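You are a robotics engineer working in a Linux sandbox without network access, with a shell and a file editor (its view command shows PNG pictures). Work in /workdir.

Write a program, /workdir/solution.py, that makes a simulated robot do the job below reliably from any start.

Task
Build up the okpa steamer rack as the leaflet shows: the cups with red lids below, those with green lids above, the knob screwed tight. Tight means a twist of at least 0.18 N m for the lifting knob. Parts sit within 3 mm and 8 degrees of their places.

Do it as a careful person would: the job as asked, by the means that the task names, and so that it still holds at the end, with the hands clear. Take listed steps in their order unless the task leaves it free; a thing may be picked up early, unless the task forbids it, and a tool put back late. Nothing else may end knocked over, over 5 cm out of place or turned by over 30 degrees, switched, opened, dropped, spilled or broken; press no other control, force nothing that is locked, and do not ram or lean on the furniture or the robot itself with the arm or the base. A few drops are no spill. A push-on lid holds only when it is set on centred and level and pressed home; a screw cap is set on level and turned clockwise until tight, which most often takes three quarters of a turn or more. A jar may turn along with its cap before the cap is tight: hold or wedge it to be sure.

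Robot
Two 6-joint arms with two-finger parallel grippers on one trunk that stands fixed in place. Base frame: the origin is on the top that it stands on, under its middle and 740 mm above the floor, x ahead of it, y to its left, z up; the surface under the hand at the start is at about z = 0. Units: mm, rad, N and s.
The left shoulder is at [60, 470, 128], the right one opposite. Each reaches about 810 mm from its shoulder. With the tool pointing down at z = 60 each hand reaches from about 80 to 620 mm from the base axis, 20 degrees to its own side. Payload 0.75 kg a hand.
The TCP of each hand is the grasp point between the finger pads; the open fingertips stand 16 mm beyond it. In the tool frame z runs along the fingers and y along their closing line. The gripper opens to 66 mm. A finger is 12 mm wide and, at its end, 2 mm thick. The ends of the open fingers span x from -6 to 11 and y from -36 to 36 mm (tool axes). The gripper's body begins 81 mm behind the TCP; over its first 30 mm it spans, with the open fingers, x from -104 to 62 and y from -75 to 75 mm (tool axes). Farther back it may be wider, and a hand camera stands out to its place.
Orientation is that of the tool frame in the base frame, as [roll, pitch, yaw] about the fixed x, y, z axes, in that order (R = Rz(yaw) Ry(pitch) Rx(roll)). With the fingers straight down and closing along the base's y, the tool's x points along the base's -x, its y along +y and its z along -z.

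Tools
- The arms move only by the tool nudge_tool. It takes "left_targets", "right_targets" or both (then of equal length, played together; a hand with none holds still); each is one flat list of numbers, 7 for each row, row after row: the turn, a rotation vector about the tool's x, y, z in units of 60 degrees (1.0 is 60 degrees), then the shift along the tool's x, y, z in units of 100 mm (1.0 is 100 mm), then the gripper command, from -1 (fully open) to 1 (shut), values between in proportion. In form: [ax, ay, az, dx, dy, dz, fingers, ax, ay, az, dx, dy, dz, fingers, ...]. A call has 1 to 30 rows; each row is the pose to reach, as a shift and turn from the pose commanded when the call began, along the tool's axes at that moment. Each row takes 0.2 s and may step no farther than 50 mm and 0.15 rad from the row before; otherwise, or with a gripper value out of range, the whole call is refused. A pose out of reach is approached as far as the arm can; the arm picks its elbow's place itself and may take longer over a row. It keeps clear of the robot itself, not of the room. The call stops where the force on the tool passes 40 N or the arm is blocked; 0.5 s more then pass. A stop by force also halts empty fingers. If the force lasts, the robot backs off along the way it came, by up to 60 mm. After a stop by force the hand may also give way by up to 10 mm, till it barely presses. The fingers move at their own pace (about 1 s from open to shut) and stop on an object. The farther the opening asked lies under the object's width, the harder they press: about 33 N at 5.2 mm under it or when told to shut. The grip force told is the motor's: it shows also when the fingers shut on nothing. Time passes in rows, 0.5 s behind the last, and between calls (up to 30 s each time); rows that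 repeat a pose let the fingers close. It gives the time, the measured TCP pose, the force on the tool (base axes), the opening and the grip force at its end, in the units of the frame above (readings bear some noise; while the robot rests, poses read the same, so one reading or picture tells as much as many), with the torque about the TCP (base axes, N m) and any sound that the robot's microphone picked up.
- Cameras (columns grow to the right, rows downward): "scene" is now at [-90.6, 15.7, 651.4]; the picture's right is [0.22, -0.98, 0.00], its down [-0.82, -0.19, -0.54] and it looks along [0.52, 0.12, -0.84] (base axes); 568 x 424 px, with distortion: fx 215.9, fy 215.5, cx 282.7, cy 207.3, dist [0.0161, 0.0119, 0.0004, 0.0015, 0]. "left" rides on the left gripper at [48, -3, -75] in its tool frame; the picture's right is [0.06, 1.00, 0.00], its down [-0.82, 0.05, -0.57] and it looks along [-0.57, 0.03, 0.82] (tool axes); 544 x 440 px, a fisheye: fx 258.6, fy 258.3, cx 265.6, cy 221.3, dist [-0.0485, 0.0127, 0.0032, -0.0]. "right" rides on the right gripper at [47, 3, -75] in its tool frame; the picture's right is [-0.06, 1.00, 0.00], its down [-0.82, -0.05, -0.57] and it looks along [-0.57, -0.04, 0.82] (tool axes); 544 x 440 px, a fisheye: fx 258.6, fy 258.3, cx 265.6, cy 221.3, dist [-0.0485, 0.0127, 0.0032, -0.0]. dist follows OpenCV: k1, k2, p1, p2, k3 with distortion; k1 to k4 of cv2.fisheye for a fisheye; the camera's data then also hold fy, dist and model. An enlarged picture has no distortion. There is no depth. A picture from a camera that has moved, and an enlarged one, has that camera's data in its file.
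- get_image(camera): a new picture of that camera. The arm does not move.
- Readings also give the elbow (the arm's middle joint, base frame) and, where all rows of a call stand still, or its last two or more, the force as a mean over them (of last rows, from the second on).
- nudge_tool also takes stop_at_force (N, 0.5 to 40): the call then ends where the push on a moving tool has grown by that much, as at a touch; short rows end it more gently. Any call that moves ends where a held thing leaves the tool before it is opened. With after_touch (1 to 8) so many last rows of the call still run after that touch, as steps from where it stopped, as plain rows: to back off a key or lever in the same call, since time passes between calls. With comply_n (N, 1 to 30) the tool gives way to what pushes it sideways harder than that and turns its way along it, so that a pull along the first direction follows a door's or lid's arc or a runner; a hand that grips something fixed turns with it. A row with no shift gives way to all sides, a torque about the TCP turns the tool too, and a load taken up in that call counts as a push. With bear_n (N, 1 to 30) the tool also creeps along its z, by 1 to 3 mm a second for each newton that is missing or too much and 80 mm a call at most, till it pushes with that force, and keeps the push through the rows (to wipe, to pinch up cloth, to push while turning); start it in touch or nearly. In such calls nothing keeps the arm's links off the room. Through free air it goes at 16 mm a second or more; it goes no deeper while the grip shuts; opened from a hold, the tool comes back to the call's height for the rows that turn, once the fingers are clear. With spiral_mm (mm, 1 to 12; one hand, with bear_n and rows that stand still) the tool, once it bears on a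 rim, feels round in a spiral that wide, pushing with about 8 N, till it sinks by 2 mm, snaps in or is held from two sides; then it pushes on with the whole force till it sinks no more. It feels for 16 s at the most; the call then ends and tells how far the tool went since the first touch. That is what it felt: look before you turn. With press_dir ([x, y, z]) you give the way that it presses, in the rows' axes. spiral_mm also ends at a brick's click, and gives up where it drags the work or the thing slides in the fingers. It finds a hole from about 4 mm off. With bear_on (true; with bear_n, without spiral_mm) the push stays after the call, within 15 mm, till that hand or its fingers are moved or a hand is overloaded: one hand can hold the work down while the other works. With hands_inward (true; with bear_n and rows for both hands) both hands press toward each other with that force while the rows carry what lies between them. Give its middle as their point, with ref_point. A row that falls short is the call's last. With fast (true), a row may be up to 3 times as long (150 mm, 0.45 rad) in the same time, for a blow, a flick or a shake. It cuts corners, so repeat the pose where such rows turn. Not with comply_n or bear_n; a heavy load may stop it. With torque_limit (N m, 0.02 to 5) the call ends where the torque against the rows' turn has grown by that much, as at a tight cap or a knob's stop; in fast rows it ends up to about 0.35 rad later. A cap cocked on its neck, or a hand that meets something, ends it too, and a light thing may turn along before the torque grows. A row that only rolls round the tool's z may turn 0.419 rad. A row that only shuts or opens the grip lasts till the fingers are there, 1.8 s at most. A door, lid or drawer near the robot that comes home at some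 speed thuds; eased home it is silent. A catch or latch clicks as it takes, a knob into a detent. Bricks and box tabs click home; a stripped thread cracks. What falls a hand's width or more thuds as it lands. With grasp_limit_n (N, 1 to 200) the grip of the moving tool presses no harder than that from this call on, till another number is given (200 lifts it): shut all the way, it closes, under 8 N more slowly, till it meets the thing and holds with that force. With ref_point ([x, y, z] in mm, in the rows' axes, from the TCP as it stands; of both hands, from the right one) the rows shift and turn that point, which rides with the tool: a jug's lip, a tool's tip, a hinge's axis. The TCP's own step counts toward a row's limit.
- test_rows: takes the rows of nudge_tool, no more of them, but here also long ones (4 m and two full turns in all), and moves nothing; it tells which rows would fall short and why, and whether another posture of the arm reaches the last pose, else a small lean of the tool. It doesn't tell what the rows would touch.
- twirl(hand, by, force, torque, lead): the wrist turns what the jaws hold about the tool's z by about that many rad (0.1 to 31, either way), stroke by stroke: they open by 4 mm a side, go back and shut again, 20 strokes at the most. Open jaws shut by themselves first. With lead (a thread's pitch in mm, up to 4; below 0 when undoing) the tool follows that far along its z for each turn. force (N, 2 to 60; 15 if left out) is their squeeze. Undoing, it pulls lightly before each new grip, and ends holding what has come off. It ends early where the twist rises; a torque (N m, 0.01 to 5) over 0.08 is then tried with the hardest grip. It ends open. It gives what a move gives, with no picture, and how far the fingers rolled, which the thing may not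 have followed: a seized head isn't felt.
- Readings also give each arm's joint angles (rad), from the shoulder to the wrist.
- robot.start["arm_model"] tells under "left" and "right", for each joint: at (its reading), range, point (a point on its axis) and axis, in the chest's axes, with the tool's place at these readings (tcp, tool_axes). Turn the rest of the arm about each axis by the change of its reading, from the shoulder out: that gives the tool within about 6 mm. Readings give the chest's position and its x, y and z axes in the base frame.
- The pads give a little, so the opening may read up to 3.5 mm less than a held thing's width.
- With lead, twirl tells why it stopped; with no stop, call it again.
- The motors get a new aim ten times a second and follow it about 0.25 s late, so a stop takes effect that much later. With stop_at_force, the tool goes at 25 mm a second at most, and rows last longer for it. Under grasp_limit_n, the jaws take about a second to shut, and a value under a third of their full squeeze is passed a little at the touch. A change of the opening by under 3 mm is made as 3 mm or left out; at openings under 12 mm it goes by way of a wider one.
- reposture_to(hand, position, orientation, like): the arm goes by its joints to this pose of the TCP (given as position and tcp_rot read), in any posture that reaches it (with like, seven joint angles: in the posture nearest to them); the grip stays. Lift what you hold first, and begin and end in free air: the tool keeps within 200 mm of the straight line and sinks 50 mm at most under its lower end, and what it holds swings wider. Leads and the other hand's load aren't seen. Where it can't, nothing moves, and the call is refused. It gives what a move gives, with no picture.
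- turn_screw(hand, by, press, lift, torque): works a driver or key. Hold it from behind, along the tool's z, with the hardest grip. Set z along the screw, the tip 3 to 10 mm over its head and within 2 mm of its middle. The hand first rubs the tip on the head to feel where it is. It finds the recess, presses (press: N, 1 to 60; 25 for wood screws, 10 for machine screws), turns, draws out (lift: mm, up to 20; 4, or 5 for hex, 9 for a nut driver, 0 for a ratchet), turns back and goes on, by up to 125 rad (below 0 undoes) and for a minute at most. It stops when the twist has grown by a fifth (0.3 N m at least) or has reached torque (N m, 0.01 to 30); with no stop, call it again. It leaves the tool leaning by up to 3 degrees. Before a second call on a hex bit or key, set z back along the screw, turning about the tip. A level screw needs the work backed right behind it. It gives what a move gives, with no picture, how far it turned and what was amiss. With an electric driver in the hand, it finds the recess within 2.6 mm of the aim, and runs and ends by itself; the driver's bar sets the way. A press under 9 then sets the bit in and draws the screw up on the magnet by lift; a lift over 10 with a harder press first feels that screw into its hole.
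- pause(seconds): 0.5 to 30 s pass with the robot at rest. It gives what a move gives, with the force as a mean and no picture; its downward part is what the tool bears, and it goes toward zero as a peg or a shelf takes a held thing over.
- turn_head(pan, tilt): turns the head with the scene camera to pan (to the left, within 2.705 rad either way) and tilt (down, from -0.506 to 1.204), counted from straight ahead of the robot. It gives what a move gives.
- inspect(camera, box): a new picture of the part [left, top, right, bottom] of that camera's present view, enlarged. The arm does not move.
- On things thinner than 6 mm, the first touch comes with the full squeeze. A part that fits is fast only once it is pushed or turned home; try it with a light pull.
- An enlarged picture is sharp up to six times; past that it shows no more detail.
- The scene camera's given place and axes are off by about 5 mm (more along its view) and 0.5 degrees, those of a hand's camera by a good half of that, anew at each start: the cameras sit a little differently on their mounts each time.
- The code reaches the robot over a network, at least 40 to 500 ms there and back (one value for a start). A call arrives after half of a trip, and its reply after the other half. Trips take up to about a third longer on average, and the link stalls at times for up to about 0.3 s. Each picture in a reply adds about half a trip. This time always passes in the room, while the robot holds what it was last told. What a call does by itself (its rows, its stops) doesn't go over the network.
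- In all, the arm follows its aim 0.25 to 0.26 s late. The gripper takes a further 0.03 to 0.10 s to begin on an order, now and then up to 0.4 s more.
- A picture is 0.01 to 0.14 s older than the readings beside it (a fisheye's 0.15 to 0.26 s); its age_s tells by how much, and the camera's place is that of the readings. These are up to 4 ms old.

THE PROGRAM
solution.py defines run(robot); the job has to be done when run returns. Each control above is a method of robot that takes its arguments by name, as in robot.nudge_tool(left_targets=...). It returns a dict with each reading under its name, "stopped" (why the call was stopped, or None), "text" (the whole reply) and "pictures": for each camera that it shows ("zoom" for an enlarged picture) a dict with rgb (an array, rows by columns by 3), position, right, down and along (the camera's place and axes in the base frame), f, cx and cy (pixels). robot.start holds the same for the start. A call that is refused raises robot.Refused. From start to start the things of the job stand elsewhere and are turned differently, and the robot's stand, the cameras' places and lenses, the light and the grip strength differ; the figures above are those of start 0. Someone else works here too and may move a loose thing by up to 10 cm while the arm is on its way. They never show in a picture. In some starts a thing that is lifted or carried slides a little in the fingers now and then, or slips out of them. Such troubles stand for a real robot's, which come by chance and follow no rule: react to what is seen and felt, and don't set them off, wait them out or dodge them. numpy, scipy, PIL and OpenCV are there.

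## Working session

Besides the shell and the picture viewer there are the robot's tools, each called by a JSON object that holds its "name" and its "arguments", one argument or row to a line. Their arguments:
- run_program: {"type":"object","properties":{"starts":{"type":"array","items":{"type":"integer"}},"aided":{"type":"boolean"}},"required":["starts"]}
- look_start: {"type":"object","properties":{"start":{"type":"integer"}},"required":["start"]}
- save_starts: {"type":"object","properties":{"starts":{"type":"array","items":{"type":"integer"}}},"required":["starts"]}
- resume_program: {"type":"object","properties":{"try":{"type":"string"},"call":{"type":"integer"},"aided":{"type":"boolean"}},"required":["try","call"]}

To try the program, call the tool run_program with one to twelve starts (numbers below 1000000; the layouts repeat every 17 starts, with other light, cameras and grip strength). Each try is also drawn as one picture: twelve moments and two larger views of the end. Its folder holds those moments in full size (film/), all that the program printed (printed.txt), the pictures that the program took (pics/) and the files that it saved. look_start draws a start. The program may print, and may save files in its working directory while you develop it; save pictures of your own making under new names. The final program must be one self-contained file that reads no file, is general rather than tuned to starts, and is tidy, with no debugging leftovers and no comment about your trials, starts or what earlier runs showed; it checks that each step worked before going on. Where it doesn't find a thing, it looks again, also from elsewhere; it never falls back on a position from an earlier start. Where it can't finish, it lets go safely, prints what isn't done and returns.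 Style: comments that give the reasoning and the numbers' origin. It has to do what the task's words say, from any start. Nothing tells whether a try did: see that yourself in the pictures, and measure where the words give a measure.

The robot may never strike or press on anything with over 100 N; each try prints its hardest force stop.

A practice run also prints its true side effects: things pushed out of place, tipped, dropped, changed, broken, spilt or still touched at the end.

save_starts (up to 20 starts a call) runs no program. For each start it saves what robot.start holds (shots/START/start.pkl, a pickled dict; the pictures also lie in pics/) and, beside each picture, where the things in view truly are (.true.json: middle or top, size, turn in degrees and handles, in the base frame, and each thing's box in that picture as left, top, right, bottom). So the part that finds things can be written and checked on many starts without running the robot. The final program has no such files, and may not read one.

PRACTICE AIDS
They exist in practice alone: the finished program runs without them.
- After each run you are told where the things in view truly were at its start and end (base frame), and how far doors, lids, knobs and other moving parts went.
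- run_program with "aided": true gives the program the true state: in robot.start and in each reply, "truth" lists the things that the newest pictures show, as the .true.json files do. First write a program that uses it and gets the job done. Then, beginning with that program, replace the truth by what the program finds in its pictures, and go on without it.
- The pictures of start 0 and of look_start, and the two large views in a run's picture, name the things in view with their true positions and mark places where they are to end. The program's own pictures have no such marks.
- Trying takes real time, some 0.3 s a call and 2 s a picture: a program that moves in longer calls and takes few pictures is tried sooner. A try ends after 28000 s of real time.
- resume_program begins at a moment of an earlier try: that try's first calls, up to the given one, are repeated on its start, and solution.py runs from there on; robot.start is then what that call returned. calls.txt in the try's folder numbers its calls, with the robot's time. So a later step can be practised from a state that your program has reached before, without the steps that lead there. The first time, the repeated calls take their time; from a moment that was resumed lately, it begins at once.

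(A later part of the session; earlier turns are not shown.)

{"name": "run_program", "arguments": {
  "starts": [131,133,134,135,136,137,138,139,140,141,142,146]
}}

```text
start 131: the program ran to its end; ended at 820 s after 629 calls; force stops 0; side effects: none; picture: runs/038_start131/film.png
truly, at the start (base frame, mm): steamer stand middle [271.0, 96.0, 80.0], turned 176.0 degrees; steamer tier middle [396.0, 396.0, 24.0], turned 93.0 degrees; red okpa cup middle [204.0, 465.0, 35.0], turned 103.0 degrees; red okpa cup middle [20.0, -296.0, 26.0], turned 34.0 degrees; red okpa cup middle [66.0, 237.0, 26.0], turned 124.0 degrees; red okpa cup middle [444.0, -90.0, 25.0], turned -176.0 degrees; steamer tier middle [485.0, -334.0, 24.0], turned 95.0 degrees; green okpa cup middle [261.0, -363.0, 35.0], turned 149.0 degrees; green okpa cup middle [238.0, 379.0, 35.0], turned 130.0 degrees; green okpa cup middle [258.0, -262.0, 35.0], turned -175.0 degrees; green okpa cup middle [482.0, -22.0, 26.0], turned -22.0 degrees; spacer sleeve middle [325.0, 266.0, 29.0], turned 6.0 degrees; lifting knob middle [499.0, 116.0, 14.0], turned 27.0 degrees; right cup board middle [354.0, -281.0, 5.0], turned -91.0 degrees; steamer leaflet middle [647.0, 47.0, 133.0], turned -89.0 degrees; left cup board middle [360.0, 365.0, 5.0], turned -90.0 degrees
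truly, at the end (base frame, mm): steamer stand middle [272.0, 97.0, 80.0], turned 176.0 degrees; steamer tier middle [271.0, 97.0, 60.0], turned 86.0 degrees; red okpa cup middle [227.0, 58.0, 44.0], turned -120.0 degrees; red okpa cup middle [233.0, 141.0, 44.0], turned 54.0 degrees; red okpa cup middle [310.0, 53.0, 44.0], turned -162.0 degrees; steamer tier middle [272.0, 97.0, 130.0], turned 177.0 degrees; green okpa cup middle [311.0, 53.0, 114.0], turned 143.0 degrees; green okpa cup middle [231.0, 141.0, 114.0], turned 98.0 degrees; green okpa cup middle [315.0, 137.0, 114.0], turned -120.0 degrees; green okpa cup middle [228.0, 57.0, 114.0], turned 6.0 degrees; lifting knob middle [272.0, 97.0, 159.0], turned -19.0 degrees; left cup board middle [360.0, 365.0, 5.0], turned -90.0 degrees; yellow t-shirt middle [300.0, 644.0, 35.0], its own corners (two of the hem, then the upper outer ends) [[295.0, 563.0, 2.0], [277.0, 639.0, 1.0], [398.0, 660.0, 1.0], [227.0, 583.0, 3.0]], the middle of its top edge [353.0, 736.0, 2.0], 17% lying open; right cup board middle [355.0, -281.0, 5.0], turned -91.0 degrees
[154] Looking again: the left arm stopped short: stopped in row 7 (left hand): the held thing left the tool; the commanded pose is now the measured one.
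[629] The rack is built and its knob is tight.
[629] real 1972 cpu 174

start 133: the program ran to its end; ended at 866 s after 565 calls; force stops 0; side effects: none; picture: runs/038_start133/film.png
truly, at the start (base frame, mm): steamer stand middle [278.0, -52.0, 80.0], turned 86.0 degrees; steamer tier middle [479.0, 303.0, 24.0], turned -93.0 degrees; red okpa cup middle [51.0, 294.0, 26.0], turned -108.0 degrees; red okpa cup middle [273.0, -316.0, 35.0], turned -119.0 degrees; red okpa cup middle [130.0, 148.0, 26.0], turned 23.0 degrees; red okpa cup middle [469.0, -228.0, 35.0], turned -173.0 degrees; steamer tier middle [494.0, -395.0, 24.0], turned 88.0 degrees; green okpa cup middle [233.0, -442.0, 35.0], turned 88.0 degrees; green okpa cup middle [274.0, 382.0, 35.0], turned -11.0 degrees; green okpa cup middle [126.0, -212.0, 26.0], turned -110.0 degrees; green okpa cup middle [366.0, 112.0, 35.0], turned 40.0 degrees; spacer sleeve middle [460.0, 75.0, 13.0], turned -2.0 degrees; lifting knob middle [466.0, -57.0, 14.0], turned 9.0 degrees; yellow t-shirt middle [300.0, 544.0, 35.0], its own corners (two of the hem, then the upper outer ends) [[295.0, 463.0, 2.0], [277.0, 539.0, 1.0], [398.0, 560.0, 1.0], [227.0, 483.0, 3.0]], the middle of its top edge [353.0, 636.0, 2.0], 17% lying open; right cup board middle [358.0, -343.0, 5.0], turned -92.0 degrees; left cup board middle [360.0, 250.0, 5.0], turned -90.0 degrees
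truly, at the end (base frame, mm): steamer stand middle [278.0, -52.0, 80.0], turned 86.0 degrees; steamer tier middle [278.0, -52.0, 60.0], turned 176.0 degrees; red okpa cup middle [322.0, -12.0, 44.0], turned -7.0 degrees; red okpa cup middle [234.0, -91.0, 44.0], turned -71.0 degrees; red okpa cup middle [240.0, -8.0, 44.0], turned 44.0 degrees; red okpa cup middle [318.0, -97.0, 44.0], turned -144.0 degrees; steamer tier middle [278.0, -52.0, 130.0], turned 176.0 degrees; green okpa cup middle [316.0, -96.0, 114.0], turned 130.0 degrees; green okpa cup middle [324.0, -13.0, 114.0], turned 17.0 degrees; green okpa cup middle [234.0, -91.0, 114.0], turned -93.0 degrees; green okpa cup middle [240.0, -7.0, 114.0], turned 29.0 degrees; lifting knob middle [278.0, -52.0, 159.0], turned -13.0 degrees; yellow t-shirt middle [300.0, 544.0, 35.0], its own corners (two of the hem, then the upper outer ends) [[295.0, 463.0, 2.0], [277.0, 539.0, 1.0], [398.0, 560.0, 1.0], [227.0, 483.0, 3.0]], the middle of its top edge [353.0, 636.0, 2.0], 17% lying open; right cup board middle [358.0, -343.0, 5.0], turned -92.0 degrees; left cup board middle [360.0, 250.0, 5.0], turned -90.0 degrees
[565] The rack is built and its knob is tight.
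[565] real 1922 cpu 146

start 134: the program ran to its end; ended at 957 s after 593 calls; force stops 0; side effects: none; picture: runs/038_start134/film.png
truly, at the start (base frame, mm): steamer stand middle [307.0, 40.0, 80.0], turned 86.0 degrees; steamer tier middle [448.0, 381.0, 24.0], turned 175.0 degrees; red okpa cup middle [101.0, 221.0, 26.0], turned 45.0 degrees; red okpa cup middle [238.0, -245.0, 35.0], turned 128.0 degrees; red okpa cup middle [268.0, 343.0, 35.0], turned -140.0 degrees; red okpa cup middle [475.0, 61.0, 26.0], turned -18.0 degrees; steamer tier middle [485.0, -301.0, 24.0], turned -65.0 degrees; green okpa cup middle [264.0, -350.0, 35.0], turned 124.0 degrees; green okpa cup middle [158.0, 351.0, 26.0], turned -103.0 degrees; green okpa cup middle [242.0, -157.0, 35.0], turned 168.0 degrees; green okpa cup middle [404.0, 163.0, 25.0], turned 180.0 degrees; spacer sleeve middle [472.0, 138.0, 20.0], turned 141.0 degrees; lifting knob middle [488.0, -38.0, 14.0], turned -126.0 degrees; yellow t-shirt middle [300.0, 644.0, 35.0], its own corners (two of the hem, then the upper outer ends) [[295.0, 563.0, 2.0], [277.0, 639.0, 1.0], [398.0, 660.0, 1.0], [227.0, 583.0, 3.0]], the middle of its top edge [353.0, 736.0, 2.0], 17% lying open; right cup board middle [361.0, -235.0, 5.0], turned -92.0 degrees; left cup board middle [360.0, 350.0, 5.0], turned -90.0 degrees
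truly, at the end (base frame, mm): steamer stand middle [308.0, 40.0, 80.0], turned 85.0 degrees; steamer tier middle [308.0, 40.0, 130.0], turned 86.0 degrees; red okpa cup middle [268.0, 84.0, 44.0], turned 74.0 degrees; red okpa cup middle [348.0, -4.0, 44.0], turned 95.0 degrees; red okpa cup middle [263.0, 2.0, 44.0], turned -165.0 degrees; steamer tier middle [308.0, 40.0, 60.0], turned -4.0 degrees; green okpa cup middle [346.0, -5.0, 114.0], turned 95.0 degrees; green okpa cup middle [270.0, 85.0, 114.0], turned -123.0 degrees; green okpa cup middle [264.0, 2.0, 114.0], turned 177.0 degrees; green okpa cup middle [353.0, 79.0, 114.0], turned -160.0 degrees; lifting knob middle [308.0, 40.0, 159.0], turned -140.0 degrees; yellow t-shirt middle [300.0, 644.0, 35.0], its own corners (two of the hem, then the upper outer ends) [[295.0, 563.0, 2.0], [277.0, 639.0, 1.0], [398.0, 660.0, 1.0], [227.0, 583.0, 3.0]], the middle of its top edge [353.0, 736.0, 2.0], 17% lying open; left cup board middle [360.0, 350.0, 5.0], turned -90.0 degrees; right cup board middle [361.0, -235.0, 5.0], turned -92.0 degrees
[593] The rack is built and its knob is tight.
[593] real 2112 cpu 171

start 135: the program ran to its end; ended at 890 s after 638 calls; force stops 0; side effects: none; picture: runs/038_start135/film.png
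truly, at the start (base frame, mm): steamer stand middle [325.0, 7.0, 80.0], turned -91.0 degrees; steamer tier middle [424.0, 384.0, 24.0], turned -90.0 degrees; red okpa cup middle [53.0, 252.0, 26.0], turned -119.0 degrees; red okpa cup middle [241.0, -268.0, 35.0], turned 131.0 degrees; red okpa cup middle [139.0, 303.0, 26.0], turned -3.0 degrees; red okpa cup middle [478.0, 33.0, 26.0], turned 95.0 degrees; steamer tier middle [445.0, -346.0, 24.0], turned 161.0 degrees; green okpa cup middle [206.0, -361.0, 35.0], turned -124.0 degrees; green okpa cup middle [236.0, 213.0, 35.0], turned 153.0 degrees; green okpa cup middle [114.0, -113.0, 26.0], turned -82.0 degrees; green okpa cup middle [398.0, 183.0, 30.0], turned -105.0 degrees; spacer sleeve middle [370.0, 258.0, 29.0], turned 133.0 degrees; lifting knob middle [494.0, -44.0, 14.0], turned -124.0 degrees; yellow t-shirt middle [300.0, 644.0, 35.0], its own corners (two of the hem, then the upper outer ends) [[295.0, 563.0, 2.0], [277.0, 639.0, 1.0], [398.0, 660.0, 1.0], [227.0, 583.0, 3.0]], the middle of its top edge [353.0, 736.0, 2.0], 17% lying open; right cup board middle [362.0, -251.0, 5.0], turned -89.0 degrees; left cup board middle [366.0, 344.0, 5.0], turned -90.0 degrees
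truly, at the end (base frame, mm): steamer stand middle [326.0, 8.0, 80.0], turned -92.0 degrees; steamer tier middle [326.0, 8.0, 60.0], turned 179.0 degrees; red okpa cup middle [285.0, 52.0, 44.0], turned -120.0 degrees; red okpa cup middle [283.0, -32.0, 44.0], turned 175.0 degrees; red okpa cup middle [366.0, -34.0, 44.0], turned -55.0 degrees; steamer tier middle [326.0, 8.0, 130.0], turned 176.0 degrees; green okpa cup middle [364.0, -36.0, 114.0], turned -158.0 degrees; green okpa cup middle [287.0, 54.0, 114.0], turned 146.0 degrees; green okpa cup middle [281.0, -29.0, 114.0], turned -99.0 degrees; green okpa cup middle [371.0, 48.0, 114.0], turned -108.0 degrees; lifting knob middle [326.0, 8.0, 159.0], turned 123.0 degrees; left cup board middle [366.0, 344.0, 5.0], turned -90.0 degrees; yellow t-shirt middle [300.0, 644.0, 35.0], its own corners (two of the hem, then the upper outer ends) [[295.0, 563.0, 2.0], [277.0, 639.0, 1.0], [398.0, 660.0, 1.0], [227.0, 583.0, 3.0]], the middle of its top edge [353.0, 736.0, 2.0], 17% lying open; right cup board middle [362.0, -251.0, 5.0], turned -89.0 degrees
[274] Looking again: the right arm stopped short: stopped in row 6 (right hand): the held thing left the tool; the commanded pose is now the measured one.
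[638] The rack is built and its knob is tight.
[638] real 2009 cpu 167

start 136: the program ran to its end; ended at 938 s after 589 calls; force stops 0; side effects: none; picture: runs/038_start136/film.png
truly, at the start (base frame, mm): steamer stand middle [339.0, 150.0, 80.0], turned 90.0 degrees; steamer tier middle [407.0, 474.0, 24.0], turned 85.0 degrees; red okpa cup middle [113.0, 291.0, 26.0], turned -158.0 degrees; red okpa cup middle [261.0, -224.0, 35.0], turned 100.0 degrees; red okpa cup middle [233.0, 519.0, 35.0], turned -72.0 degrees; red okpa cup middle [328.0, -68.0, 35.0], turned 79.0 degrees; steamer tier middle [425.0, -278.0, 24.0], turned -102.0 degrees; green okpa cup middle [238.0, -303.0, 35.0], turned 90.0 degrees; green okpa cup middle [204.0, 430.0, 35.0], turned 5.0 degrees; green okpa cup middle [111.0, -67.0, 26.0], turned 134.0 degrees; green okpa cup middle [472.0, 312.0, 35.0], turned 75.0 degrees; spacer sleeve middle [473.0, 154.0, 20.0], turned 31.0 degrees; lifting knob middle [484.0, 75.0, 14.0], turned 10.0 degrees; right cup board middle [360.0, -200.0, 5.0], turned -90.0 degrees; steamer leaflet middle [640.0, 100.0, 133.0], turned -90.0 degrees; left cup board middle [360.0, 400.0, 5.0], turned -90.0 degrees
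truly, at the end (base frame, mm): steamer stand middle [341.0, 149.0, 80.0], turned 89.0 degrees; steamer tier middle [341.0, 149.0, 60.0], turned 0.0 degrees; red okpa cup middle [300.0, 191.0, 44.0], turned 163.0 degrees; red okpa cup middle [382.0, 107.0, 44.0], turned 28.0 degrees; red okpa cup middle [299.0, 108.0, 44.0], turned 128.0 degrees; steamer tier middle [341.0, 149.0, 130.0], turned -2.0 degrees; green okpa cup middle [298.0, 110.0, 114.0], turned 45.0 degrees; green okpa cup middle [300.0, 193.0, 114.0], turned -22.0 degrees; green okpa cup middle [381.0, 107.0, 114.0], turned 168.0 degrees; green okpa cup middle [383.0, 189.0, 114.0], turned 43.0 degrees; lifting knob middle [341.0, 149.0, 159.0], turned -4.0 degrees; left cup board middle [360.0, 400.0, 5.0], turned -90.0 degrees; yellow t-shirt middle [300.0, 694.0, 35.0], its own corners (two of the hem, then the upper outer ends) [[295.0, 613.0, 2.0], [277.0, 689.0, 1.0], [398.0, 710.0, 1.0], [227.0, 633.0, 3.0]], the middle of its top edge [353.0, 786.0, 2.0], 17% lying open; right cup board middle [360.0, -200.0, 5.0], turned -90.0 degrees
[589] The rack is built and its knob is tight.
[589] real 2108 cpu 154

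start 137: the program ran to its end; ended at 858 s after 602 calls; force stops 0; side effects: none; picture: runs/038_start137/film.png
truly, at the start (base frame, mm): steamer stand middle [336.0, 68.0, 80.0], turned -82.0 degrees; steamer tier middle [414.0, 421.0, 24.0], turned 89.0 degrees; red okpa cup middle [86.0, 333.0, 26.0], turned -81.0 degrees; red okpa cup middle [248.0, -199.0, 35.0], turned 171.0 degrees; red okpa cup middle [115.0, 219.0, 26.0], turned 32.0 degrees; red okpa cup middle [488.0, -35.0, 26.0], turned -78.0 degrees; steamer tier middle [414.0, -372.0, 24.0], turned -175.0 degrees; green okpa cup middle [251.0, -337.0, 35.0], turned 130.0 degrees; green okpa cup middle [271.0, 356.0, 35.0], turned -178.0 degrees; green okpa cup middle [234.0, -110.0, 35.0], turned 27.0 degrees; green okpa cup middle [397.0, 226.0, 35.0], turned 85.0 degrees; spacer sleeve middle [475.0, 269.0, 29.0], turned -175.0 degrees; lifting knob middle [387.0, -162.0, 23.0], turned -96.0 degrees; right cup board middle [354.0, -251.0, 5.0], turned -90.0 degrees; steamer leaflet middle [640.0, 36.0, 133.0], turned -88.0 degrees; left cup board middle [360.0, 350.0, 5.0], turned -90.0 degrees
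truly, at the end (base frame, mm): steamer stand middle [337.0, 68.0, 80.0], turned -82.0 degrees; steamer tier middle [337.0, 68.0, 60.0], turned 8.0 degrees; red okpa cup middle [384.0, 32.0, 44.0], turned 148.0 degrees; red okpa cup middle [290.0, 103.0, 44.0], turned 59.0 degrees; red okpa cup middle [302.0, 21.0, 44.0], turned -79.0 degrees; steamer tier middle [337.0, 68.0, 130.0], turned -173.0 degrees; green okpa cup middle [384.0, 32.0, 114.0], turned 119.0 degrees; green okpa cup middle [373.0, 115.0, 114.0], turned 163.0 degrees; green okpa cup middle [300.0, 21.0, 114.0], turned -8.0 degrees; green okpa cup middle [291.0, 103.0, 114.0], turned 45.0 degrees; lifting knob middle [337.0, 68.0, 159.0], turned -135.0 degrees; left cup board middle [360.0, 350.0, 5.0], turned -90.0 degrees; yellow t-shirt middle [300.0, 644.0, 35.0], its own corners (two of the hem, then the upper outer ends) [[295.0, 563.0, 2.0], [277.0, 639.0, 1.0], [398.0, 661.0, 1.0], [227.0, 583.0, 3.0]], the middle of its top edge [352.0, 736.0, 2.0], 17% lying open; right cup board middle [354.0, -251.0, 5.0], turned -90.0 degrees
[257] Looking again: the sleeve is no longer where it was.
[602] The rack is built and its knob is tight.
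[602] real 2055 cpu 157

start 138: the program ran to its end; ended at 874 s after 600 calls; force stops 0; side effects: none; picture: runs/038_start138/film.png
truly, at the start (base frame, mm): steamer stand middle [293.0, 74.0, 80.0], turned 3.0 degrees; steamer tier middle [466.0, 395.0, 24.0], turned -84.0 degrees; red okpa cup middle [250.0, 460.0, 35.0], turned 62.0 degrees; red okpa cup middle [228.0, -261.0, 35.0], turned 130.0 degrees; red okpa cup middle [162.0, 233.0, 26.0], turned 119.0 degrees; red okpa cup middle [481.0, 48.0, 26.0], turned -66.0 degrees; steamer tier middle [432.0, -328.0, 24.0], turned 26.0 degrees; green okpa cup middle [227.0, -349.0, 35.0], turned 90.0 degrees; green okpa cup middle [118.0, 328.0, 26.0], turned -85.0 degrees; green okpa cup middle [205.0, -130.0, 35.0], turned 128.0 degrees; green okpa cup middle [501.0, -56.0, 26.0], turned -90.0 degrees; spacer sleeve middle [468.0, 153.0, 20.0], turned 5.0 degrees; lifting knob middle [423.0, -86.0, 14.0], turned -46.0 degrees; right cup board middle [350.0, -247.0, 5.0], turned -90.0 degrees; steamer leaflet middle [640.0, 50.0, 133.0], turned -90.0 degrees; left cup board middle [351.0, 341.0, 5.0], turned -88.0 degrees
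truly, at the end (base frame, mm): steamer stand middle [293.0, 74.0, 80.0], turned 3.0 degrees; steamer tier middle [293.0, 74.0, 60.0], turned -178.0 degrees; red okpa cup middle [337.0, 35.0, 44.0], turned -56.0 degrees; red okpa cup middle [253.0, 31.0, 44.0], turned 174.0 degrees; red okpa cup middle [250.0, 115.0, 44.0], turned 126.0 degrees; steamer tier middle [294.0, 74.0, 130.0], turned 92.0 degrees; green okpa cup middle [333.0, 117.0, 114.0], turned -178.0 degrees; green okpa cup middle [249.0, 114.0, 114.0], turned -76.0 degrees; green okpa cup middle [337.0, 34.0, 114.0], turned 74.0 degrees; green okpa cup middle [253.0, 31.0, 114.0], turned -62.0 degrees; lifting knob middle [293.0, 74.0, 159.0], turned -81.0 degrees; yellow t-shirt middle [300.0, 644.0, 35.0], its own corners (two of the hem, then the upper outer ends) [[295.0, 563.0, 2.0], [277.0, 639.0, 1.0], [398.0, 660.0, 1.0], [227.0, 583.0, 3.0]], the middle of its top edge [353.0, 736.0, 2.0], 17% lying open; left cup board middle [351.0, 341.0, 5.0], turned -88.0 degrees; right cup board middle [350.0, -247.0, 5.0], turned -90.0 degrees
[459] Looking again: the green cup is no longer where it was.
[600] The rack is built and its knob is tight.
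[600] real 2023 cpu 156

start 139: the program ran to its end; ended at 1183 s after 944 calls; force stops 0; side effects: none; picture: runs/038_start139/film.png
truly, at the start (base frame, mm): steamer stand middle [311.0, 136.0, 80.0], turned 25.0 degrees; steamer tier middle [418.0, 490.0, 24.0], turned -90.0 degrees; red okpa cup middle [211.0, 587.0, 35.0], turned 1.0 degrees; red okpa cup middle [259.0, -102.0, 35.0], turned -155.0 degrees; red okpa cup middle [101.0, 317.0, 26.0], turned -3.0 degrees; red okpa cup middle [489.0, 88.0, 26.0], turned 173.0 degrees; steamer tier middle [443.0, -281.0, 24.0], turned 174.0 degrees; green okpa cup middle [133.0, -242.0, 26.0], turned 129.0 degrees; green okpa cup middle [213.0, 450.0, 35.0], turned 58.0 degrees; green okpa cup middle [103.0, -23.0, 26.0], turned 113.0 degrees; green okpa cup middle [373.0, 270.0, 25.0], turned -179.0 degrees; spacer sleeve middle [426.0, 279.0, 13.0], turned 0.0 degrees; lifting knob middle [393.0, -60.0, 23.0], turned 149.0 degrees; right cup board middle [360.0, -150.0, 5.0], turned -90.0 degrees; steamer leaflet middle [639.0, 170.0, 133.0], turned -89.0 degrees; left cup board middle [360.0, 450.0, 5.0], turned -90.0 degrees
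truly, at the end (base frame, mm): steamer stand middle [250.0, 124.0, 80.0], turned 23.0 degrees; steamer tier middle [250.0, 124.0, 60.0], turned -157.0 degrees; red okpa cup middle [228.0, 70.0, 44.0], turned -123.0 degrees; red okpa cup middle [195.0, 147.0, 44.0], turned -73.0 degrees; red okpa cup middle [304.0, 102.0, 44.0], turned 82.0 degrees; steamer tier middle [249.0, 124.0, 130.0], turned -67.0 degrees; green okpa cup middle [228.0, 69.0, 114.0], turned 93.0 degrees; green okpa cup middle [271.0, 178.0, 114.0], turned 5.0 degrees; green okpa cup middle [303.0, 102.0, 114.0], turned 140.0 degrees; green okpa cup middle [195.0, 146.0, 114.0], turned -63.0 degrees; lifting knob middle [250.0, 124.0, 159.0], turned 170.0 degrees; left cup board middle [360.0, 450.0, 5.0], turned -90.0 degrees; yellow t-shirt middle [300.0, 744.0, 35.0], its own corners (two of the hem, then the upper outer ends) [[295.0, 663.0, 2.0], [277.0, 739.0, 1.0], [398.0, 761.0, 1.0], [227.0, 683.0, 3.0]], the middle of its top edge [352.0, 836.0, 2.0], 17% lying open; right cup board middle [360.0, -150.0, 5.0], turned -90.0 degrees
[275] Looking again: the left arm stopped short: stopped in row 7 (left hand): the held thing left the tool; the commanded pose is now the measured one.
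[458] Looking again: no sleeve is to be seen.
[944] The rack is built and its knob is tight.
[944] real 2942 cpu 381

start 140: the program ran to its end; ended at 880 s after 699 calls; force stops 0; side effects: none; picture: runs/038_start140/film.png
truly, at the start (base frame, mm): steamer stand middle [330.0, 50.0, 80.0], turned -90.0 degrees; steamer tier middle [418.0, 390.0, 24.0], turned -90.0 degrees; red okpa cup middle [32.0, 301.0, 26.0], turned -176.0 degrees; red okpa cup middle [270.0, -268.0, 35.0], turned 149.0 degrees; red okpa cup middle [130.0, 233.0, 26.0], turned 121.0 degrees; red okpa cup middle [483.0, 55.0, 26.0], turned -9.0 degrees; steamer tier middle [479.0, -290.0, 24.0], turned -5.0 degrees; green okpa cup middle [238.0, -353.0, 35.0], turned 90.0 degrees; green okpa cup middle [265.0, 377.0, 35.0], turned 63.0 degrees; green okpa cup middle [152.0, -110.0, 25.0], turned -99.0 degrees; green okpa cup middle [330.0, 189.0, 30.0], turned 33.0 degrees; spacer sleeve middle [489.0, 143.0, 20.0], turned -111.0 degrees; lifting knob middle [507.0, -134.0, 23.0], turned 110.0 degrees; yellow t-shirt middle [300.0, 644.0, 35.0], its own corners (two of the hem, then the upper outer ends) [[295.0, 563.0, 2.0], [277.0, 639.0, 1.0], [398.0, 660.0, 1.0], [227.0, 583.0, 3.0]], the middle of its top edge [353.0, 736.0, 2.0], 17% lying open; right cup board middle [360.0, -250.0, 5.0], turned -90.0 degrees; left cup board middle [360.0, 350.0, 5.0], turned -90.0 degrees
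truly, at the end (base frame, mm): steamer stand middle [331.0, 48.0, 80.0], turned -90.0 degrees; steamer tier middle [331.0, 48.0, 60.0], turned -180.0 degrees; red okpa cup middle [373.0, 91.0, 44.0], turned -31.0 degrees; red okpa cup middle [373.0, 7.0, 44.0], turned 90.0 degrees; red okpa cup middle [290.0, 90.0, 44.0], turned 139.0 degrees; red okpa cup middle [291.0, 5.0, 44.0], turned -14.0 degrees; steamer tier middle [331.0, 48.0, 130.0], turned 90.0 degrees; green okpa cup middle [290.0, 6.0, 114.0], turned 59.0 degrees; green okpa cup middle [289.0, 90.0, 114.0], turned 37.0 degrees; green okpa cup middle [373.0, 7.0, 114.0], turned 172.0 degrees; green okpa cup middle [372.0, 91.0, 114.0], turned 36.0 degrees; lifting knob middle [331.0, 48.0, 159.0], turned -96.0 degrees; yellow t-shirt middle [300.0, 644.0, 35.0], its own corners (two of the hem, then the upper outer ends) [[295.0, 563.0, 2.0], [277.0, 639.0, 1.0], [398.0, 660.0, 1.0], [227.0, 583.0, 3.0]], the middle of its top edge [353.0, 736.0, 2.0], 17% lying open; left cup board middle [360.0, 350.0, 5.0], turned -90.0 degrees; right cup board middle [360.0, -250.0, 5.0], turned -90.0 degrees
[524] Looking again: the rack or the knob over it is not where it was.
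[542] Looking again: the rack or the knob over it is not where it was.
[565] Looking again: the knob did not stay where it was set down.
[594] Looking again: the knob is no longer where it was.
[699] The rack is built and its knob is tight.
[699] real 2119 cpu 201

start 141: the program ran to its end; ended at 1064 s after 646 calls; force stops 0; side effects: none; picture: runs/038_start141/film.png
truly, at the start (base frame, mm): steamer stand middle [323.0, 22.0, 80.0], turned -105.0 degrees; steamer tier middle [434.0, 389.0, 24.0], turned 167.0 degrees; red okpa cup middle [259.0, 260.0, 35.0], turned 30.0 degrees; red okpa cup middle [238.0, -265.0, 35.0], turned 130.0 degrees; red okpa cup middle [256.0, 375.0, 35.0], turned 170.0 degrees; red okpa cup middle [493.0, -44.0, 26.0], turned -97.0 degrees; steamer tier middle [467.0, -346.0, 24.0], turned -25.0 degrees; green okpa cup middle [211.0, -366.0, 35.0], turned 149.0 degrees; green okpa cup middle [103.0, 263.0, 26.0], turned 91.0 degrees; green okpa cup middle [238.0, -177.0, 35.0], turned 170.0 degrees; green okpa cup middle [359.0, 167.0, 25.0], turned 3.0 degrees; spacer sleeve middle [491.0, 50.0, 20.0], turned 0.0 degrees; lifting knob middle [461.0, -153.0, 23.0], turned -94.0 degrees; yellow t-shirt middle [300.0, 644.0, 35.0], its own corners (two of the hem, then the upper outer ends) [[295.0, 563.0, 2.0], [277.0, 639.0, 1.0], [398.0, 660.0, 1.0], [227.0, 583.0, 3.0]], the middle of its top edge [353.0, 736.0, 2.0], 17% lying open; right cup board middle [360.0, -250.0, 5.0], turned -90.0 degrees; left cup board middle [360.0, 350.0, 5.0], turned -90.0 degrees
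truly, at the end (base frame, mm): steamer stand middle [323.0, 22.0, 80.0], turned -106.0 degrees; steamer tier middle [323.0, 22.0, 60.0], turned 75.0 degrees; red okpa cup middle [293.0, 74.0, 44.0], turned 16.0 degrees; red okpa cup middle [272.0, -8.0, 44.0], turned 176.0 degrees; red okpa cup middle [373.0, 52.0, 44.0], turned 172.0 degrees; red okpa cup middle [352.0, -29.0, 44.0], turned -62.0 degrees; steamer tier middle [323.0, 22.0, 130.0], turned 74.0 degrees; green okpa cup middle [350.0, -29.0, 114.0], turned 123.0 degrees; green okpa cup middle [293.0, 74.0, 114.0], turned -93.0 degrees; green okpa cup middle [272.0, -6.0, 114.0], turned -174.0 degrees; green okpa cup middle [373.0, 51.0, 114.0], turned 8.0 degrees; lifting knob middle [323.0, 22.0, 159.0], turned -96.0 degrees; left cup board middle [360.0, 350.0, 5.0], turned -90.0 degrees; yellow t-shirt middle [300.0, 644.0, 35.0], its own corners (two of the hem, then the upper outer ends) [[295.0, 563.0, 2.0], [277.0, 639.0, 1.0], [398.0, 660.0, 1.0], [227.0, 583.0, 3.0]], the middle of its top edge [353.0, 736.0, 2.0], 17% lying open; right cup board middle [360.0, -250.0, 5.0], turned -90.0 degrees
[376] Looking again: the green cup is no longer where it was.
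[646] The rack is built and its knob is tight.
[646] real 2335 cpu 174

start 142: the program ran to its end; ended at 802 s after 546 calls; force stops 0; side effects: none; picture: runs/038_start142/film.png
truly, at the start (base frame, mm): steamer stand middle [268.0, 22.0, 80.0], turned 4.0 degrees; steamer tier middle [461.0, 390.0, 24.0], turned 92.0 degrees; red okpa cup middle [249.0, 438.0, 35.0], turned -176.0 degrees; red okpa cup middle [238.0, -265.0, 35.0], turned 130.0 degrees; red okpa cup middle [205.0, 220.0, 35.0], turned -25.0 degrees; red okpa cup middle [352.0, -146.0, 35.0], turned 21.0 degrees; steamer tier middle [469.0, -350.0, 24.0], turned 126.0 degrees; green okpa cup middle [238.0, -353.0, 35.0], turned 90.0 degrees; green okpa cup middle [85.0, 284.0, 26.0], turned 80.0 degrees; green okpa cup middle [92.0, -111.0, 26.0], turned -44.0 degrees; green okpa cup middle [322.0, 240.0, 35.0], turned -146.0 degrees; spacer sleeve middle [469.0, 148.0, 20.0], turned -48.0 degrees; lifting knob middle [481.0, -13.0, 14.0], turned 110.0 degrees; right cup board middle [360.0, -250.0, 5.0], turned -90.0 degrees; steamer leaflet middle [643.0, 51.0, 133.0], turned -89.0 degrees; left cup board middle [350.0, 346.0, 5.0], turned -86.0 degrees
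truly, at the end (base frame, mm): steamer stand middle [269.0, 20.0, 80.0], turned 4.0 degrees; steamer tier middle [269.0, 20.0, 130.0], turned 4.0 degrees; red okpa cup middle [314.0, -19.0, 44.0], turned 91.0 degrees; red okpa cup middle [224.0, 58.0, 44.0], turned -37.0 degrees; red okpa cup middle [231.0, -26.0, 44.0], turned 48.0 degrees; steamer tier middle [269.0, 20.0, 60.0], turned -175.0 degrees; green okpa cup middle [313.0, -18.0, 114.0], turned 71.0 degrees; green okpa cup middle [309.0, 64.0, 114.0], turned 51.0 degrees; green okpa cup middle [231.0, -25.0, 114.0], turned -67.0 degrees; green okpa cup middle [224.0, 59.0, 114.0], turned -180.0 degrees; lifting knob middle [269.0, 20.0, 159.0], turned 103.0 degrees; left cup board middle [350.0, 346.0, 5.0], turned -86.0 degrees; yellow t-shirt middle [300.0, 644.0, 35.0], its own corners (two of the hem, then the upper outer ends) [[295.0, 563.0, 2.0], [277.0, 639.0, 1.0], [398.0, 661.0, 1.0], [227.0, 583.0, 3.0]], the middle of its top edge [352.0, 736.0, 2.0], 17% lying open; right cup board middle [360.0, -250.0, 5.0], turned -90.0 degrees
[546] The rack is built and its knob is tight.
[546] real 1904 cpu 141

start 146: the program ran to its end; ended at 1304 s after 952 calls; force stops 0; side effects: none; picture: runs/038_start146/film.png
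truly, at the start (base frame, mm): steamer stand middle [274.0, -39.0, 80.0], turned 4.0 degrees; steamer tier middle [444.0, 298.0, 24.0], turned -180.0 degrees; red okpa cup middle [276.0, 244.0, 35.0], turned -113.0 degrees; red okpa cup middle [240.0, -367.0, 35.0], turned -142.0 degrees; red okpa cup middle [33.0, 331.0, 26.0], turned 79.0 degrees; red okpa cup middle [356.0, -228.0, 35.0], turned 2.0 degrees; steamer tier middle [445.0, -404.0, 24.0], turned -12.0 degrees; green okpa cup middle [252.0, -459.0, 35.0], turned -115.0 degrees; green okpa cup middle [75.0, 167.0, 26.0], turned 152.0 degrees; green okpa cup middle [211.0, -223.0, 35.0], turned -95.0 degrees; green okpa cup middle [365.0, 134.0, 35.0], turned -30.0 degrees; spacer sleeve middle [489.0, 77.0, 20.0], turned 175.0 degrees; lifting knob middle [489.0, 4.0, 14.0], turned -97.0 degrees; yellow t-shirt middle [300.0, 544.0, 35.0], its own corners (two of the hem, then the upper outer ends) [[295.0, 463.0, 2.0], [277.0, 539.0, 1.0], [398.0, 560.0, 1.0], [227.0, 483.0, 3.0]], the middle of its top edge [353.0, 636.0, 2.0], 17% lying open; right cup board middle [347.0, -340.0, 5.0], turned -90.0 degrees; left cup board middle [365.0, 256.0, 5.0], turned -89.0 degrees
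truly, at the end (base frame, mm): steamer stand middle [275.0, -39.0, 80.0], turned 3.0 degrees; steamer tier middle [275.0, -39.0, 60.0], turned 93.0 degrees; red okpa cup middle [232.0, 1.0, 44.0], turned -143.0 degrees; red okpa cup middle [320.0, -78.0, 44.0], turned -127.0 degrees; red okpa cup middle [237.0, -83.0, 44.0], turned 32.0 degrees; steamer tier middle [276.0, -39.0, 130.0], turned 94.0 degrees; green okpa cup middle [319.0, -78.0, 114.0], turned 132.0 degrees; green okpa cup middle [231.0, 1.0, 114.0], turned -133.0 degrees; green okpa cup middle [237.0, -84.0, 114.0], turned -47.0 degrees; green okpa cup middle [314.0, 5.0, 114.0], turned -162.0 degrees; lifting knob middle [275.0, -39.0, 159.0], turned -141.0 degrees; yellow t-shirt middle [300.0, 544.0, 35.0], its own corners (two of the hem, then the upper outer ends) [[295.0, 463.0, 2.0], [277.0, 539.0, 1.0], [398.0, 560.0, 1.0], [227.0, 483.0, 3.0]], the middle of its top edge [353.0, 636.0, 2.0], 17% lying open; right cup board middle [347.0, -343.0, 5.0], turned -90.0 degrees; left cup board middle [365.0, 256.0, 5.0], turned -89.0 degrees
[568] Looking again: the green cup does not sit in its place.
[582] Looking again: the rack does not show as it was built.
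[595] Looking again: the rack does not show as it was built.
[608] Looking again: the rack does not show as it was built.
[622] Looking again: a green cup has left its place.
[636] Looking again: a green cup has left its place.
[651] Looking again: a green cup has left its place.
[952] The rack is built and its knob is tight.
[952] real 3053 cpu 383
```

```bash
cd /workdir && awk -F'[][]' '$2>=535 && $2<=800' runs/038_start146/say.txt | cut -c1-250 | head -90
```

```text
[536] look r drift [ 0.3 -0.6 -1. ] [-0.5  0.2 -0.3] | stand 0.96 by [ 0.2  0.1 -0.6] [ 0.1 -0.   0.2] hd 3.9 askew -0.1 true  | load 0.91 by [ 0.5 -0.1  0.9] [ 0.4 -0.9  0.1]
[540] look r drift [-0.3 -0.6 -0.8] [-0.4  0.1 -0.1] | stand 0.97 by [ 0.  -0.1 -0.3] [0.1 0.1 0. ] hd 3.9 askew -0.0 true  | green cup 0.98 by [ 0.3 -0.3 -0.5] [-0.2 -1.   0.1]
[540] ACCEPT? green cup 0.98 [[-0.1  0.2 -0.1] | tilt 1.05,-0.30 hd 45.0]
[540] TAKE green cup left cost 2.6 at [[ 81.1 171.4  -0.1] | tilt 0.50,-0.80 hd -58.1] lean 30 t 576 real 1303 cpu 119
[546] look l drift [-1.4 -0.7  0.1] [ 0.  -0.1 -0. ] | green cup 0.96 by [-0.1 -0.5  0. ] [-0.5 -0.5  0. ]
[549] look l drift [-1.4 -0.5 -0.2] [ 0.1 -0.2 -0. ] | green cup 0.99 by [ 0.  -0.1 -0. ] [-0.1 -0.   0. ]
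[554] look l drift [-0.7  0.  -0.3] [ 0.2 -0.5 -0. ] | load 0.98 by [-1.6 -0.1 -0.2] [-0.1  0.2  0.1]
[554] width 55.0
[558] look l drift [-1.3  0.2 -0.1] [-0.1 -0.1 -0.2] | stand 0.94 by [-0.   0.  -0.1] [-0.   0.1 -0. ] hd 4.0 askew -0.1 true  | load 0.90 by [ 0.5 -1.2 -0.2] [ 0.  -0.1  0.2]
[561] look l drift [-1.1  0.1 -0.9] [-0.  -0.1 -0.2] | stand 0.96 by [ 0.1 -0.1 -0.2] [-0. -0.  0.] hd 4.0 askew -0.2 true  | load 0.93 by [0.4 0.1 0.5] [-0.  -0.   0.2]
[564] look l drift [-0.7 -0.1 -0.6] [-0.1 -0.1 -0.2] | stand 0.95 by [ 0.  -0.1  0. ] [-0.1  0.1  0. ] hd 4.0 askew -0.1 true  | load 0.91 by [-0.5  0.3  0.1] [-0.2 -0.6  0.3]
[568] look l drift [-1.2  0.7 -1.3] [ 0.4 -0.7  0.8] | stand 0.49 by [ 0.5 -0.7 -0.1] [-0.1  0.2 -0.3] hd 3.8 askew 1.9 true  | green cup 0.50 by [6.9 0.  4.4] [-9.7  0.2  2.1]
[568] ACCEPT? green cup 0.50 [[-7.4  1.2  4.7] | tilt -0.82,-9.48 hd -179.7]
[568] PRINT Looking again: the green cup does not sit in its place.
[580] ACCEPT? green cup 0.28 [[-0.1 -0.1  2.9] | tilt -0.19,0.96 hd 0.0]
[582] PRINT Looking again: the rack does not show as it was built.
[593] ACCEPT? green cup 0.27 [[ 0.1 -0.1  2.8] | tilt -0.38,0.90 hd -0.0]
[595] PRINT Looking again: the rack does not show as it was built.
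[606] ACCEPT? green cup 0.27 [[ 0.1 -0.1  2.7] | tilt -0.40,0.82 hd -0.0]
[608] PRINT Looking again: the rack does not show as it was built.
[619] ACCEPT? green cup 0.26 [[-0.  -0.   2.9] | tilt -0.22,0.84 hd -0.1]
[621] SEEN missing [] sightings [7, 7] s(281,-34,79) g(326,15,115 t19) k(490,9,17)
[621] TAKE green cup right cost 10.6 at [[324.2   7.   91.5] | tilt 5.82,18.25 hd 72.3] lean 45 t 700 real 1563 cpu 170
[622] PRINT Looking again: a green cup has left its place.
[633] ACCEPT? green cup 0.31 [[0.2 0.4 1.1] | tilt -0.29,-0.30 hd -0.0]
[635] SEEN missing [] sightings [7, 7] s(281,-34,79) g(327,13,119 t33) k(491,9,17) g(171,44,23 t76)
[635] TAKE green cup left cost 4.2 at [[322.   1.  98.] | tilt 13.21,28.47 hd 65.1] lean -30 t 718 real 1603 cpu 177
[636] PRINT Looking again: a green cup has left its place.
[647] ACCEPT? green cup 0.31 [[0.3 0.5 1.1] | tilt -0.32,-0.35 hd -0.0]
[648] ACCEPT? green cup 0.23 [[0.2 0.  2.7] | tilt -0.27,-0.16 hd -0.1]
[650] SEEN missing [] sightings [7, 7] s(281,-34,79) g(324,13,123 t33) k(491,9,17) g(172,44,22 t76) g(474,-165,23 t178)
[650] TAKE green cup left cost 3.3 at [[318.6   0.6 101.8] | tilt 13.93,28.85 hd 64.2] lean -30 t 730 real 1634 cpu 186
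[651] PRINT Looking again: a green cup has left its place.
[662] ACCEPT? green cup 0.31 [[0.2 0.4 1.5] | tilt -0.28,-0.12 hd -0.1]
[663] ACCEPT? green cup 0.21 [[0.9 0.4 3.1] | tilt -0.19,-0.05 hd -0.5]
[665] SEEN missing [] sightings [7, 7] s(281,-34,79) g(323,13,125 t34) k(491,9,17) g(172,44,22 t76) g(475,-165,23 t178) g(246,-170,25 t84)
[665] TAKE green cup left cost 2.5 at [[317.1   0.4 103.8] | tilt 13.93,29.01 hd 64.4] lean 15 t 744 real 1665 cpu 194
[670] look l drift [-0.6  0.5 -0.9] [ 0.  0. -0.] | green cup 0.98 by [-0.6 -0.   0.6] [ 0.1 -0.  -0. ]
[673] look l drift [-0.3 -0.4 -1.5] [ 0.1  0.  -0.1] | green cup 0.97 by [-0.   0.   0.1] [ 0.1 -0.1  0. ]
[678] look l drift [-1.6 -0.5  0. ] [ 0.2 -0.1 -0. ] | load 0.96 by [-0.5 -1.4  0.3] [-0.5 -0.6  0.1]
[678] width 55.2
[682] look l drift [-0.7 -0.1 -1. ] [ 0.1 -0.3  0.1] | stand 0.95 by [0.1 0.1 0.2] [ 0.1 -0.   0. ] hd 3.9 askew 0.5 true  | load 0.93 by [0.2 0.4 2.3] [-1.9  0.8  0.3]
[685] look l drift [-0.6  0.4 -0.6] [ 0.2 -0.1  0.1] | stand 0.95 by [-0.2 -0.   0.1] [-0.1  0.   0.1] hd 4.0 askew 0.4 true  | load 0.96 by [ 0.3 -0.1  0.2] [-0.7  0.1  0. ]
[688] look l drift [-0.9  0.  -0.4] [ 0.1 -0.1  0. ] | stand 0.93 by [ 0.2 -0.2  0.1] [-0.1 -0.  -0. ] hd 3.9 askew 0.3 true  | load 0.93 by [-0.4 -0.4  0. ] [-0.5 -0.6  0.1]
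[692] look l drift [-0.8 -0.1 -0. ] [ 0.2 -0.2  0. ] | stand 0.91 by [-0.1 -0.1  0.6] [-0.2 -0.1  0. ] hd 3.9 askew 0.5 true  | green cup 0.99 by [ 0.1  0.7 -0.6] [-0.7 -0.8  0.3]
[692] ACCEPT? green cup 0.99 [[ 0.6  0.7 -1. ] | tilt -0.67,0.61 hd 75.0]
[692] TAKE green cup right cost 12.4 at [[ 253.3 -195.2   23. ] | tilt -13.98,55.29 hd 104.2] lean -123 t 743 real 1791 cpu 248
[698] look r drift [ 0.4  0.8 -1.1] [0.2 0.  0. ] | green cup 0.96 by [-0.  -0.   0.1] [-0.2 -0.  -0. ]
[701] look r drift [ 0.4  1.3 -0.2] [0.2 0.  0.1] | green cup 0.93 by [ 0.1 -0.  -0.1] [ 0. -0.  0.]
[706] look r drift [ 0.6  1.2 -0.1] [0.2 0.  0.2] | load 0.94 by [0.6 0.9 1.1] [ 0.1  0.  -0.2]
[706] width 55.0
[712] look r drift [ 0.2  0.3 -0.4] [ 0.  -0.1 -0.1] | load 0.98 by [-0.9 -1.4 -0.1] [-0.1  0.   0.4]
[717] look r drift [-0.4  0.6  0.1] [ 0. -0. -0.] | green cup 0.98 by [ 0.  -0.5 -0.2] [ 0.   0.5 -0.1]
[719] TAKE green cup right cost 3.1 at [[  88.9 -235.5   19.1] | tilt 55.46,-0.11 hd -0.1] lean 45 t 852 real 1895 cpu 251
[724] look r drift [1.  0.6 0.4] [0.  0.1 0. ] | green cup 0.97 by [ 0.6 -0.3 -1.8] [ 0.1  0.2 -0.3]
[727] look r drift [ 1.4  1.6 -0.4] [ 0.1  0.1 -0.1] | green cup 0.98 by [ 0. -0. -0.] [-0. -0.  0.]
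[732] look r drift [ 1.3  0.5 -0.3] [ 0.1  0.3 -0.2] | load 0.98 by [-1.7  0.3 -0.4] [-0.8  0.1  0.8]
[732] width 55.0
[736] look r drift [ 1.2 -1.1 -0.6] [ 0.4 -0.1 -0.3] | stand 0.90 by [ 0.4 -0.  -0.6] [-0.  -0.  -0.1] hd 3.7 askew 0.8 true  | load 0.90 by [ 3.4 -2.   3.6] [-0.5 -5.   0.8]
[739] look r drift [ 1.3 -0.3  0.1] [ 0.2  0.2 -0.2] | stand 0.93 by [-0.3  0.1  0.3] [ 0.1  0.1 -0.1] hd 3.6 askew 0.7 true  | load 0.89 by [-0.8  0.5 -0.2] [-0.3  0.5  0.4]
[742] look r drift [ 1.  -0.2 -0.4] [-0.1 -0.3 -0.3] | stand 0.93 by [-0.1  0.1  0.1] [0.1 0.  0.1] hd 3.7 askew 0.7 true  | load 0.87 by [0.4 0.2 0.6] [ 0.7  0.3 -0.2]
[746] look r drift [ 1.4 -1.   0.2] [-0.1  0.5 -0.4] | stand 0.92 by [0.2 0.2 0.5] [ 0.1 -0.2 -0. ] hd 3.7 askew 0.4 true  | green cup 0.98 by [ 0.2 -0.5  0.2] [-0.  -1.  -0.3]
[746] ACCEPT? green cup 0.98 [[ 0.5 -0.7 -0. ] | tilt -0.80,0.22 hd 30.0]
[746] TAKE green cup left cost 12.0 at [[150.9  57.8  16.1] | tilt 47.64,-28.78 hd -31.1] lean -105 t 818 real 2016 cpu 309
[752] look l drift [ 0.2 -0.1 -0.8] [-0.  -0.   0.1] | green cup 0.99 by [-1.  -0.1  1.2] [-0.3 -0.8 -0.5]
[755] look l drift [ 0.4  0.1 -0.9] [-0. -0.  0.] | green cup 0.99 by [-0.1  0.   0.1] [ 0.  0. -0.]
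[760] look l drift [-0.  0.  0.] [-0.  0. -0.] | load 0.96 by [ 0.1  0.2 -0.4] [ 0.1 -0.6 -0.4]
[760] width 55.2
[764] look l drift [-0.  0.  0.] [0. 0. 0.] | load 0.94 by [-0.  -0.1 -0.1] [0.  0.1 0. ]
[769] look l drift [ 0.9 -0.9  0.5] [-0.  -0.1 -0. ] | green cup 0.99 by [-0.5  0.5 -0.3] [-0.6  0.1  1.2]
[769] TAKE green cup left cost 3.3 at [[103.2 171.7  19. ] | tilt 38.35,40.07 hd 46.3] lean 45 t 951 real 2076 cpu 311
[774] look l drift [ 0.2 -0.3 -0.2] [-0.2  0.2 -0.1] | green cup 0.97 by [-0.   1.7 -0.5] [-0.3  0.4 -0.1]
[777] look l drift [ 0.  -0.9 -0.3] [-0.2  0.2 -0. ] | green cup 0.96 by [ 0.1 -0.  -0.1] [-0.  -0.   0.1]
[779] trim 1 [ 0.6 -1.6] [-0.2 -0.2  0.1] -> [ 1.  -0.7] [-0.1 -0.2  0. ]
[783] look l drift [-0.4 -0.9 -0.5] [-0.3  0.3 -0.1] | load 0.95 by [-0.5 -0.1  1. ] [ 0.2 -0.1 -0.2]
[783] width 55.0
[788] look l drift [-0.8  0.1 -0.3] [-0.1  0.4 -0.1] | stand 0.90 by [ 0.1 -0.  -0.1] [-0.   0.1  0.1] hd 3.9 askew 0.4 true  | load 0.93 by [-0.4 -0.6 -0.4] [ 0.3 -0.6 -0.2]
[791] look l drift [-1.1  0.   0.6] [-0.2  0.2 -0.2] | stand 0.90 by [ 0.   0.1 -0.2] [ 0.  -0.   0.1] hd 4.0 askew 0.3 true  | load 0.94 by [-0.7 -0.3 -0.8] [-0.  -0.1  0.2]
[794] look l drift [-1.4  0.1  0.1] [-0.3 -0.1 -0.1] | stand 0.96 by [-0.  -0.  -0.4] [ 0.   0.1 -0.1] hd 3.9 askew 0.3 true  | load 0.92 by [ 0.3 -0.3  0.4] [-0.3 -0.   0.4]
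[798] look l drift [-1.5 -0.5 -0.7] [ 0.2 -0.  -0.1] | stand 0.93 by [-0.1 -0.1 -0.2] [-0.1  0.1 -0. ] hd 3.8 askew 0.4 true  | green cup 0.97 by [-0.3 -0.8 -0.2] [-0.6 -0.7  0.1]
[798] ACCEPT? green cup 0.97 [[-0.4 -0.9  0.2] | tilt -0.73,0.52 hd -105.0]
[798] TAKE green cup right cost 16.3 at [[ 475.7 -165.6   48.9] | tilt -1.22,0.38 hd -17.4] lean -123 t 922 real 2178 cpu 355
```

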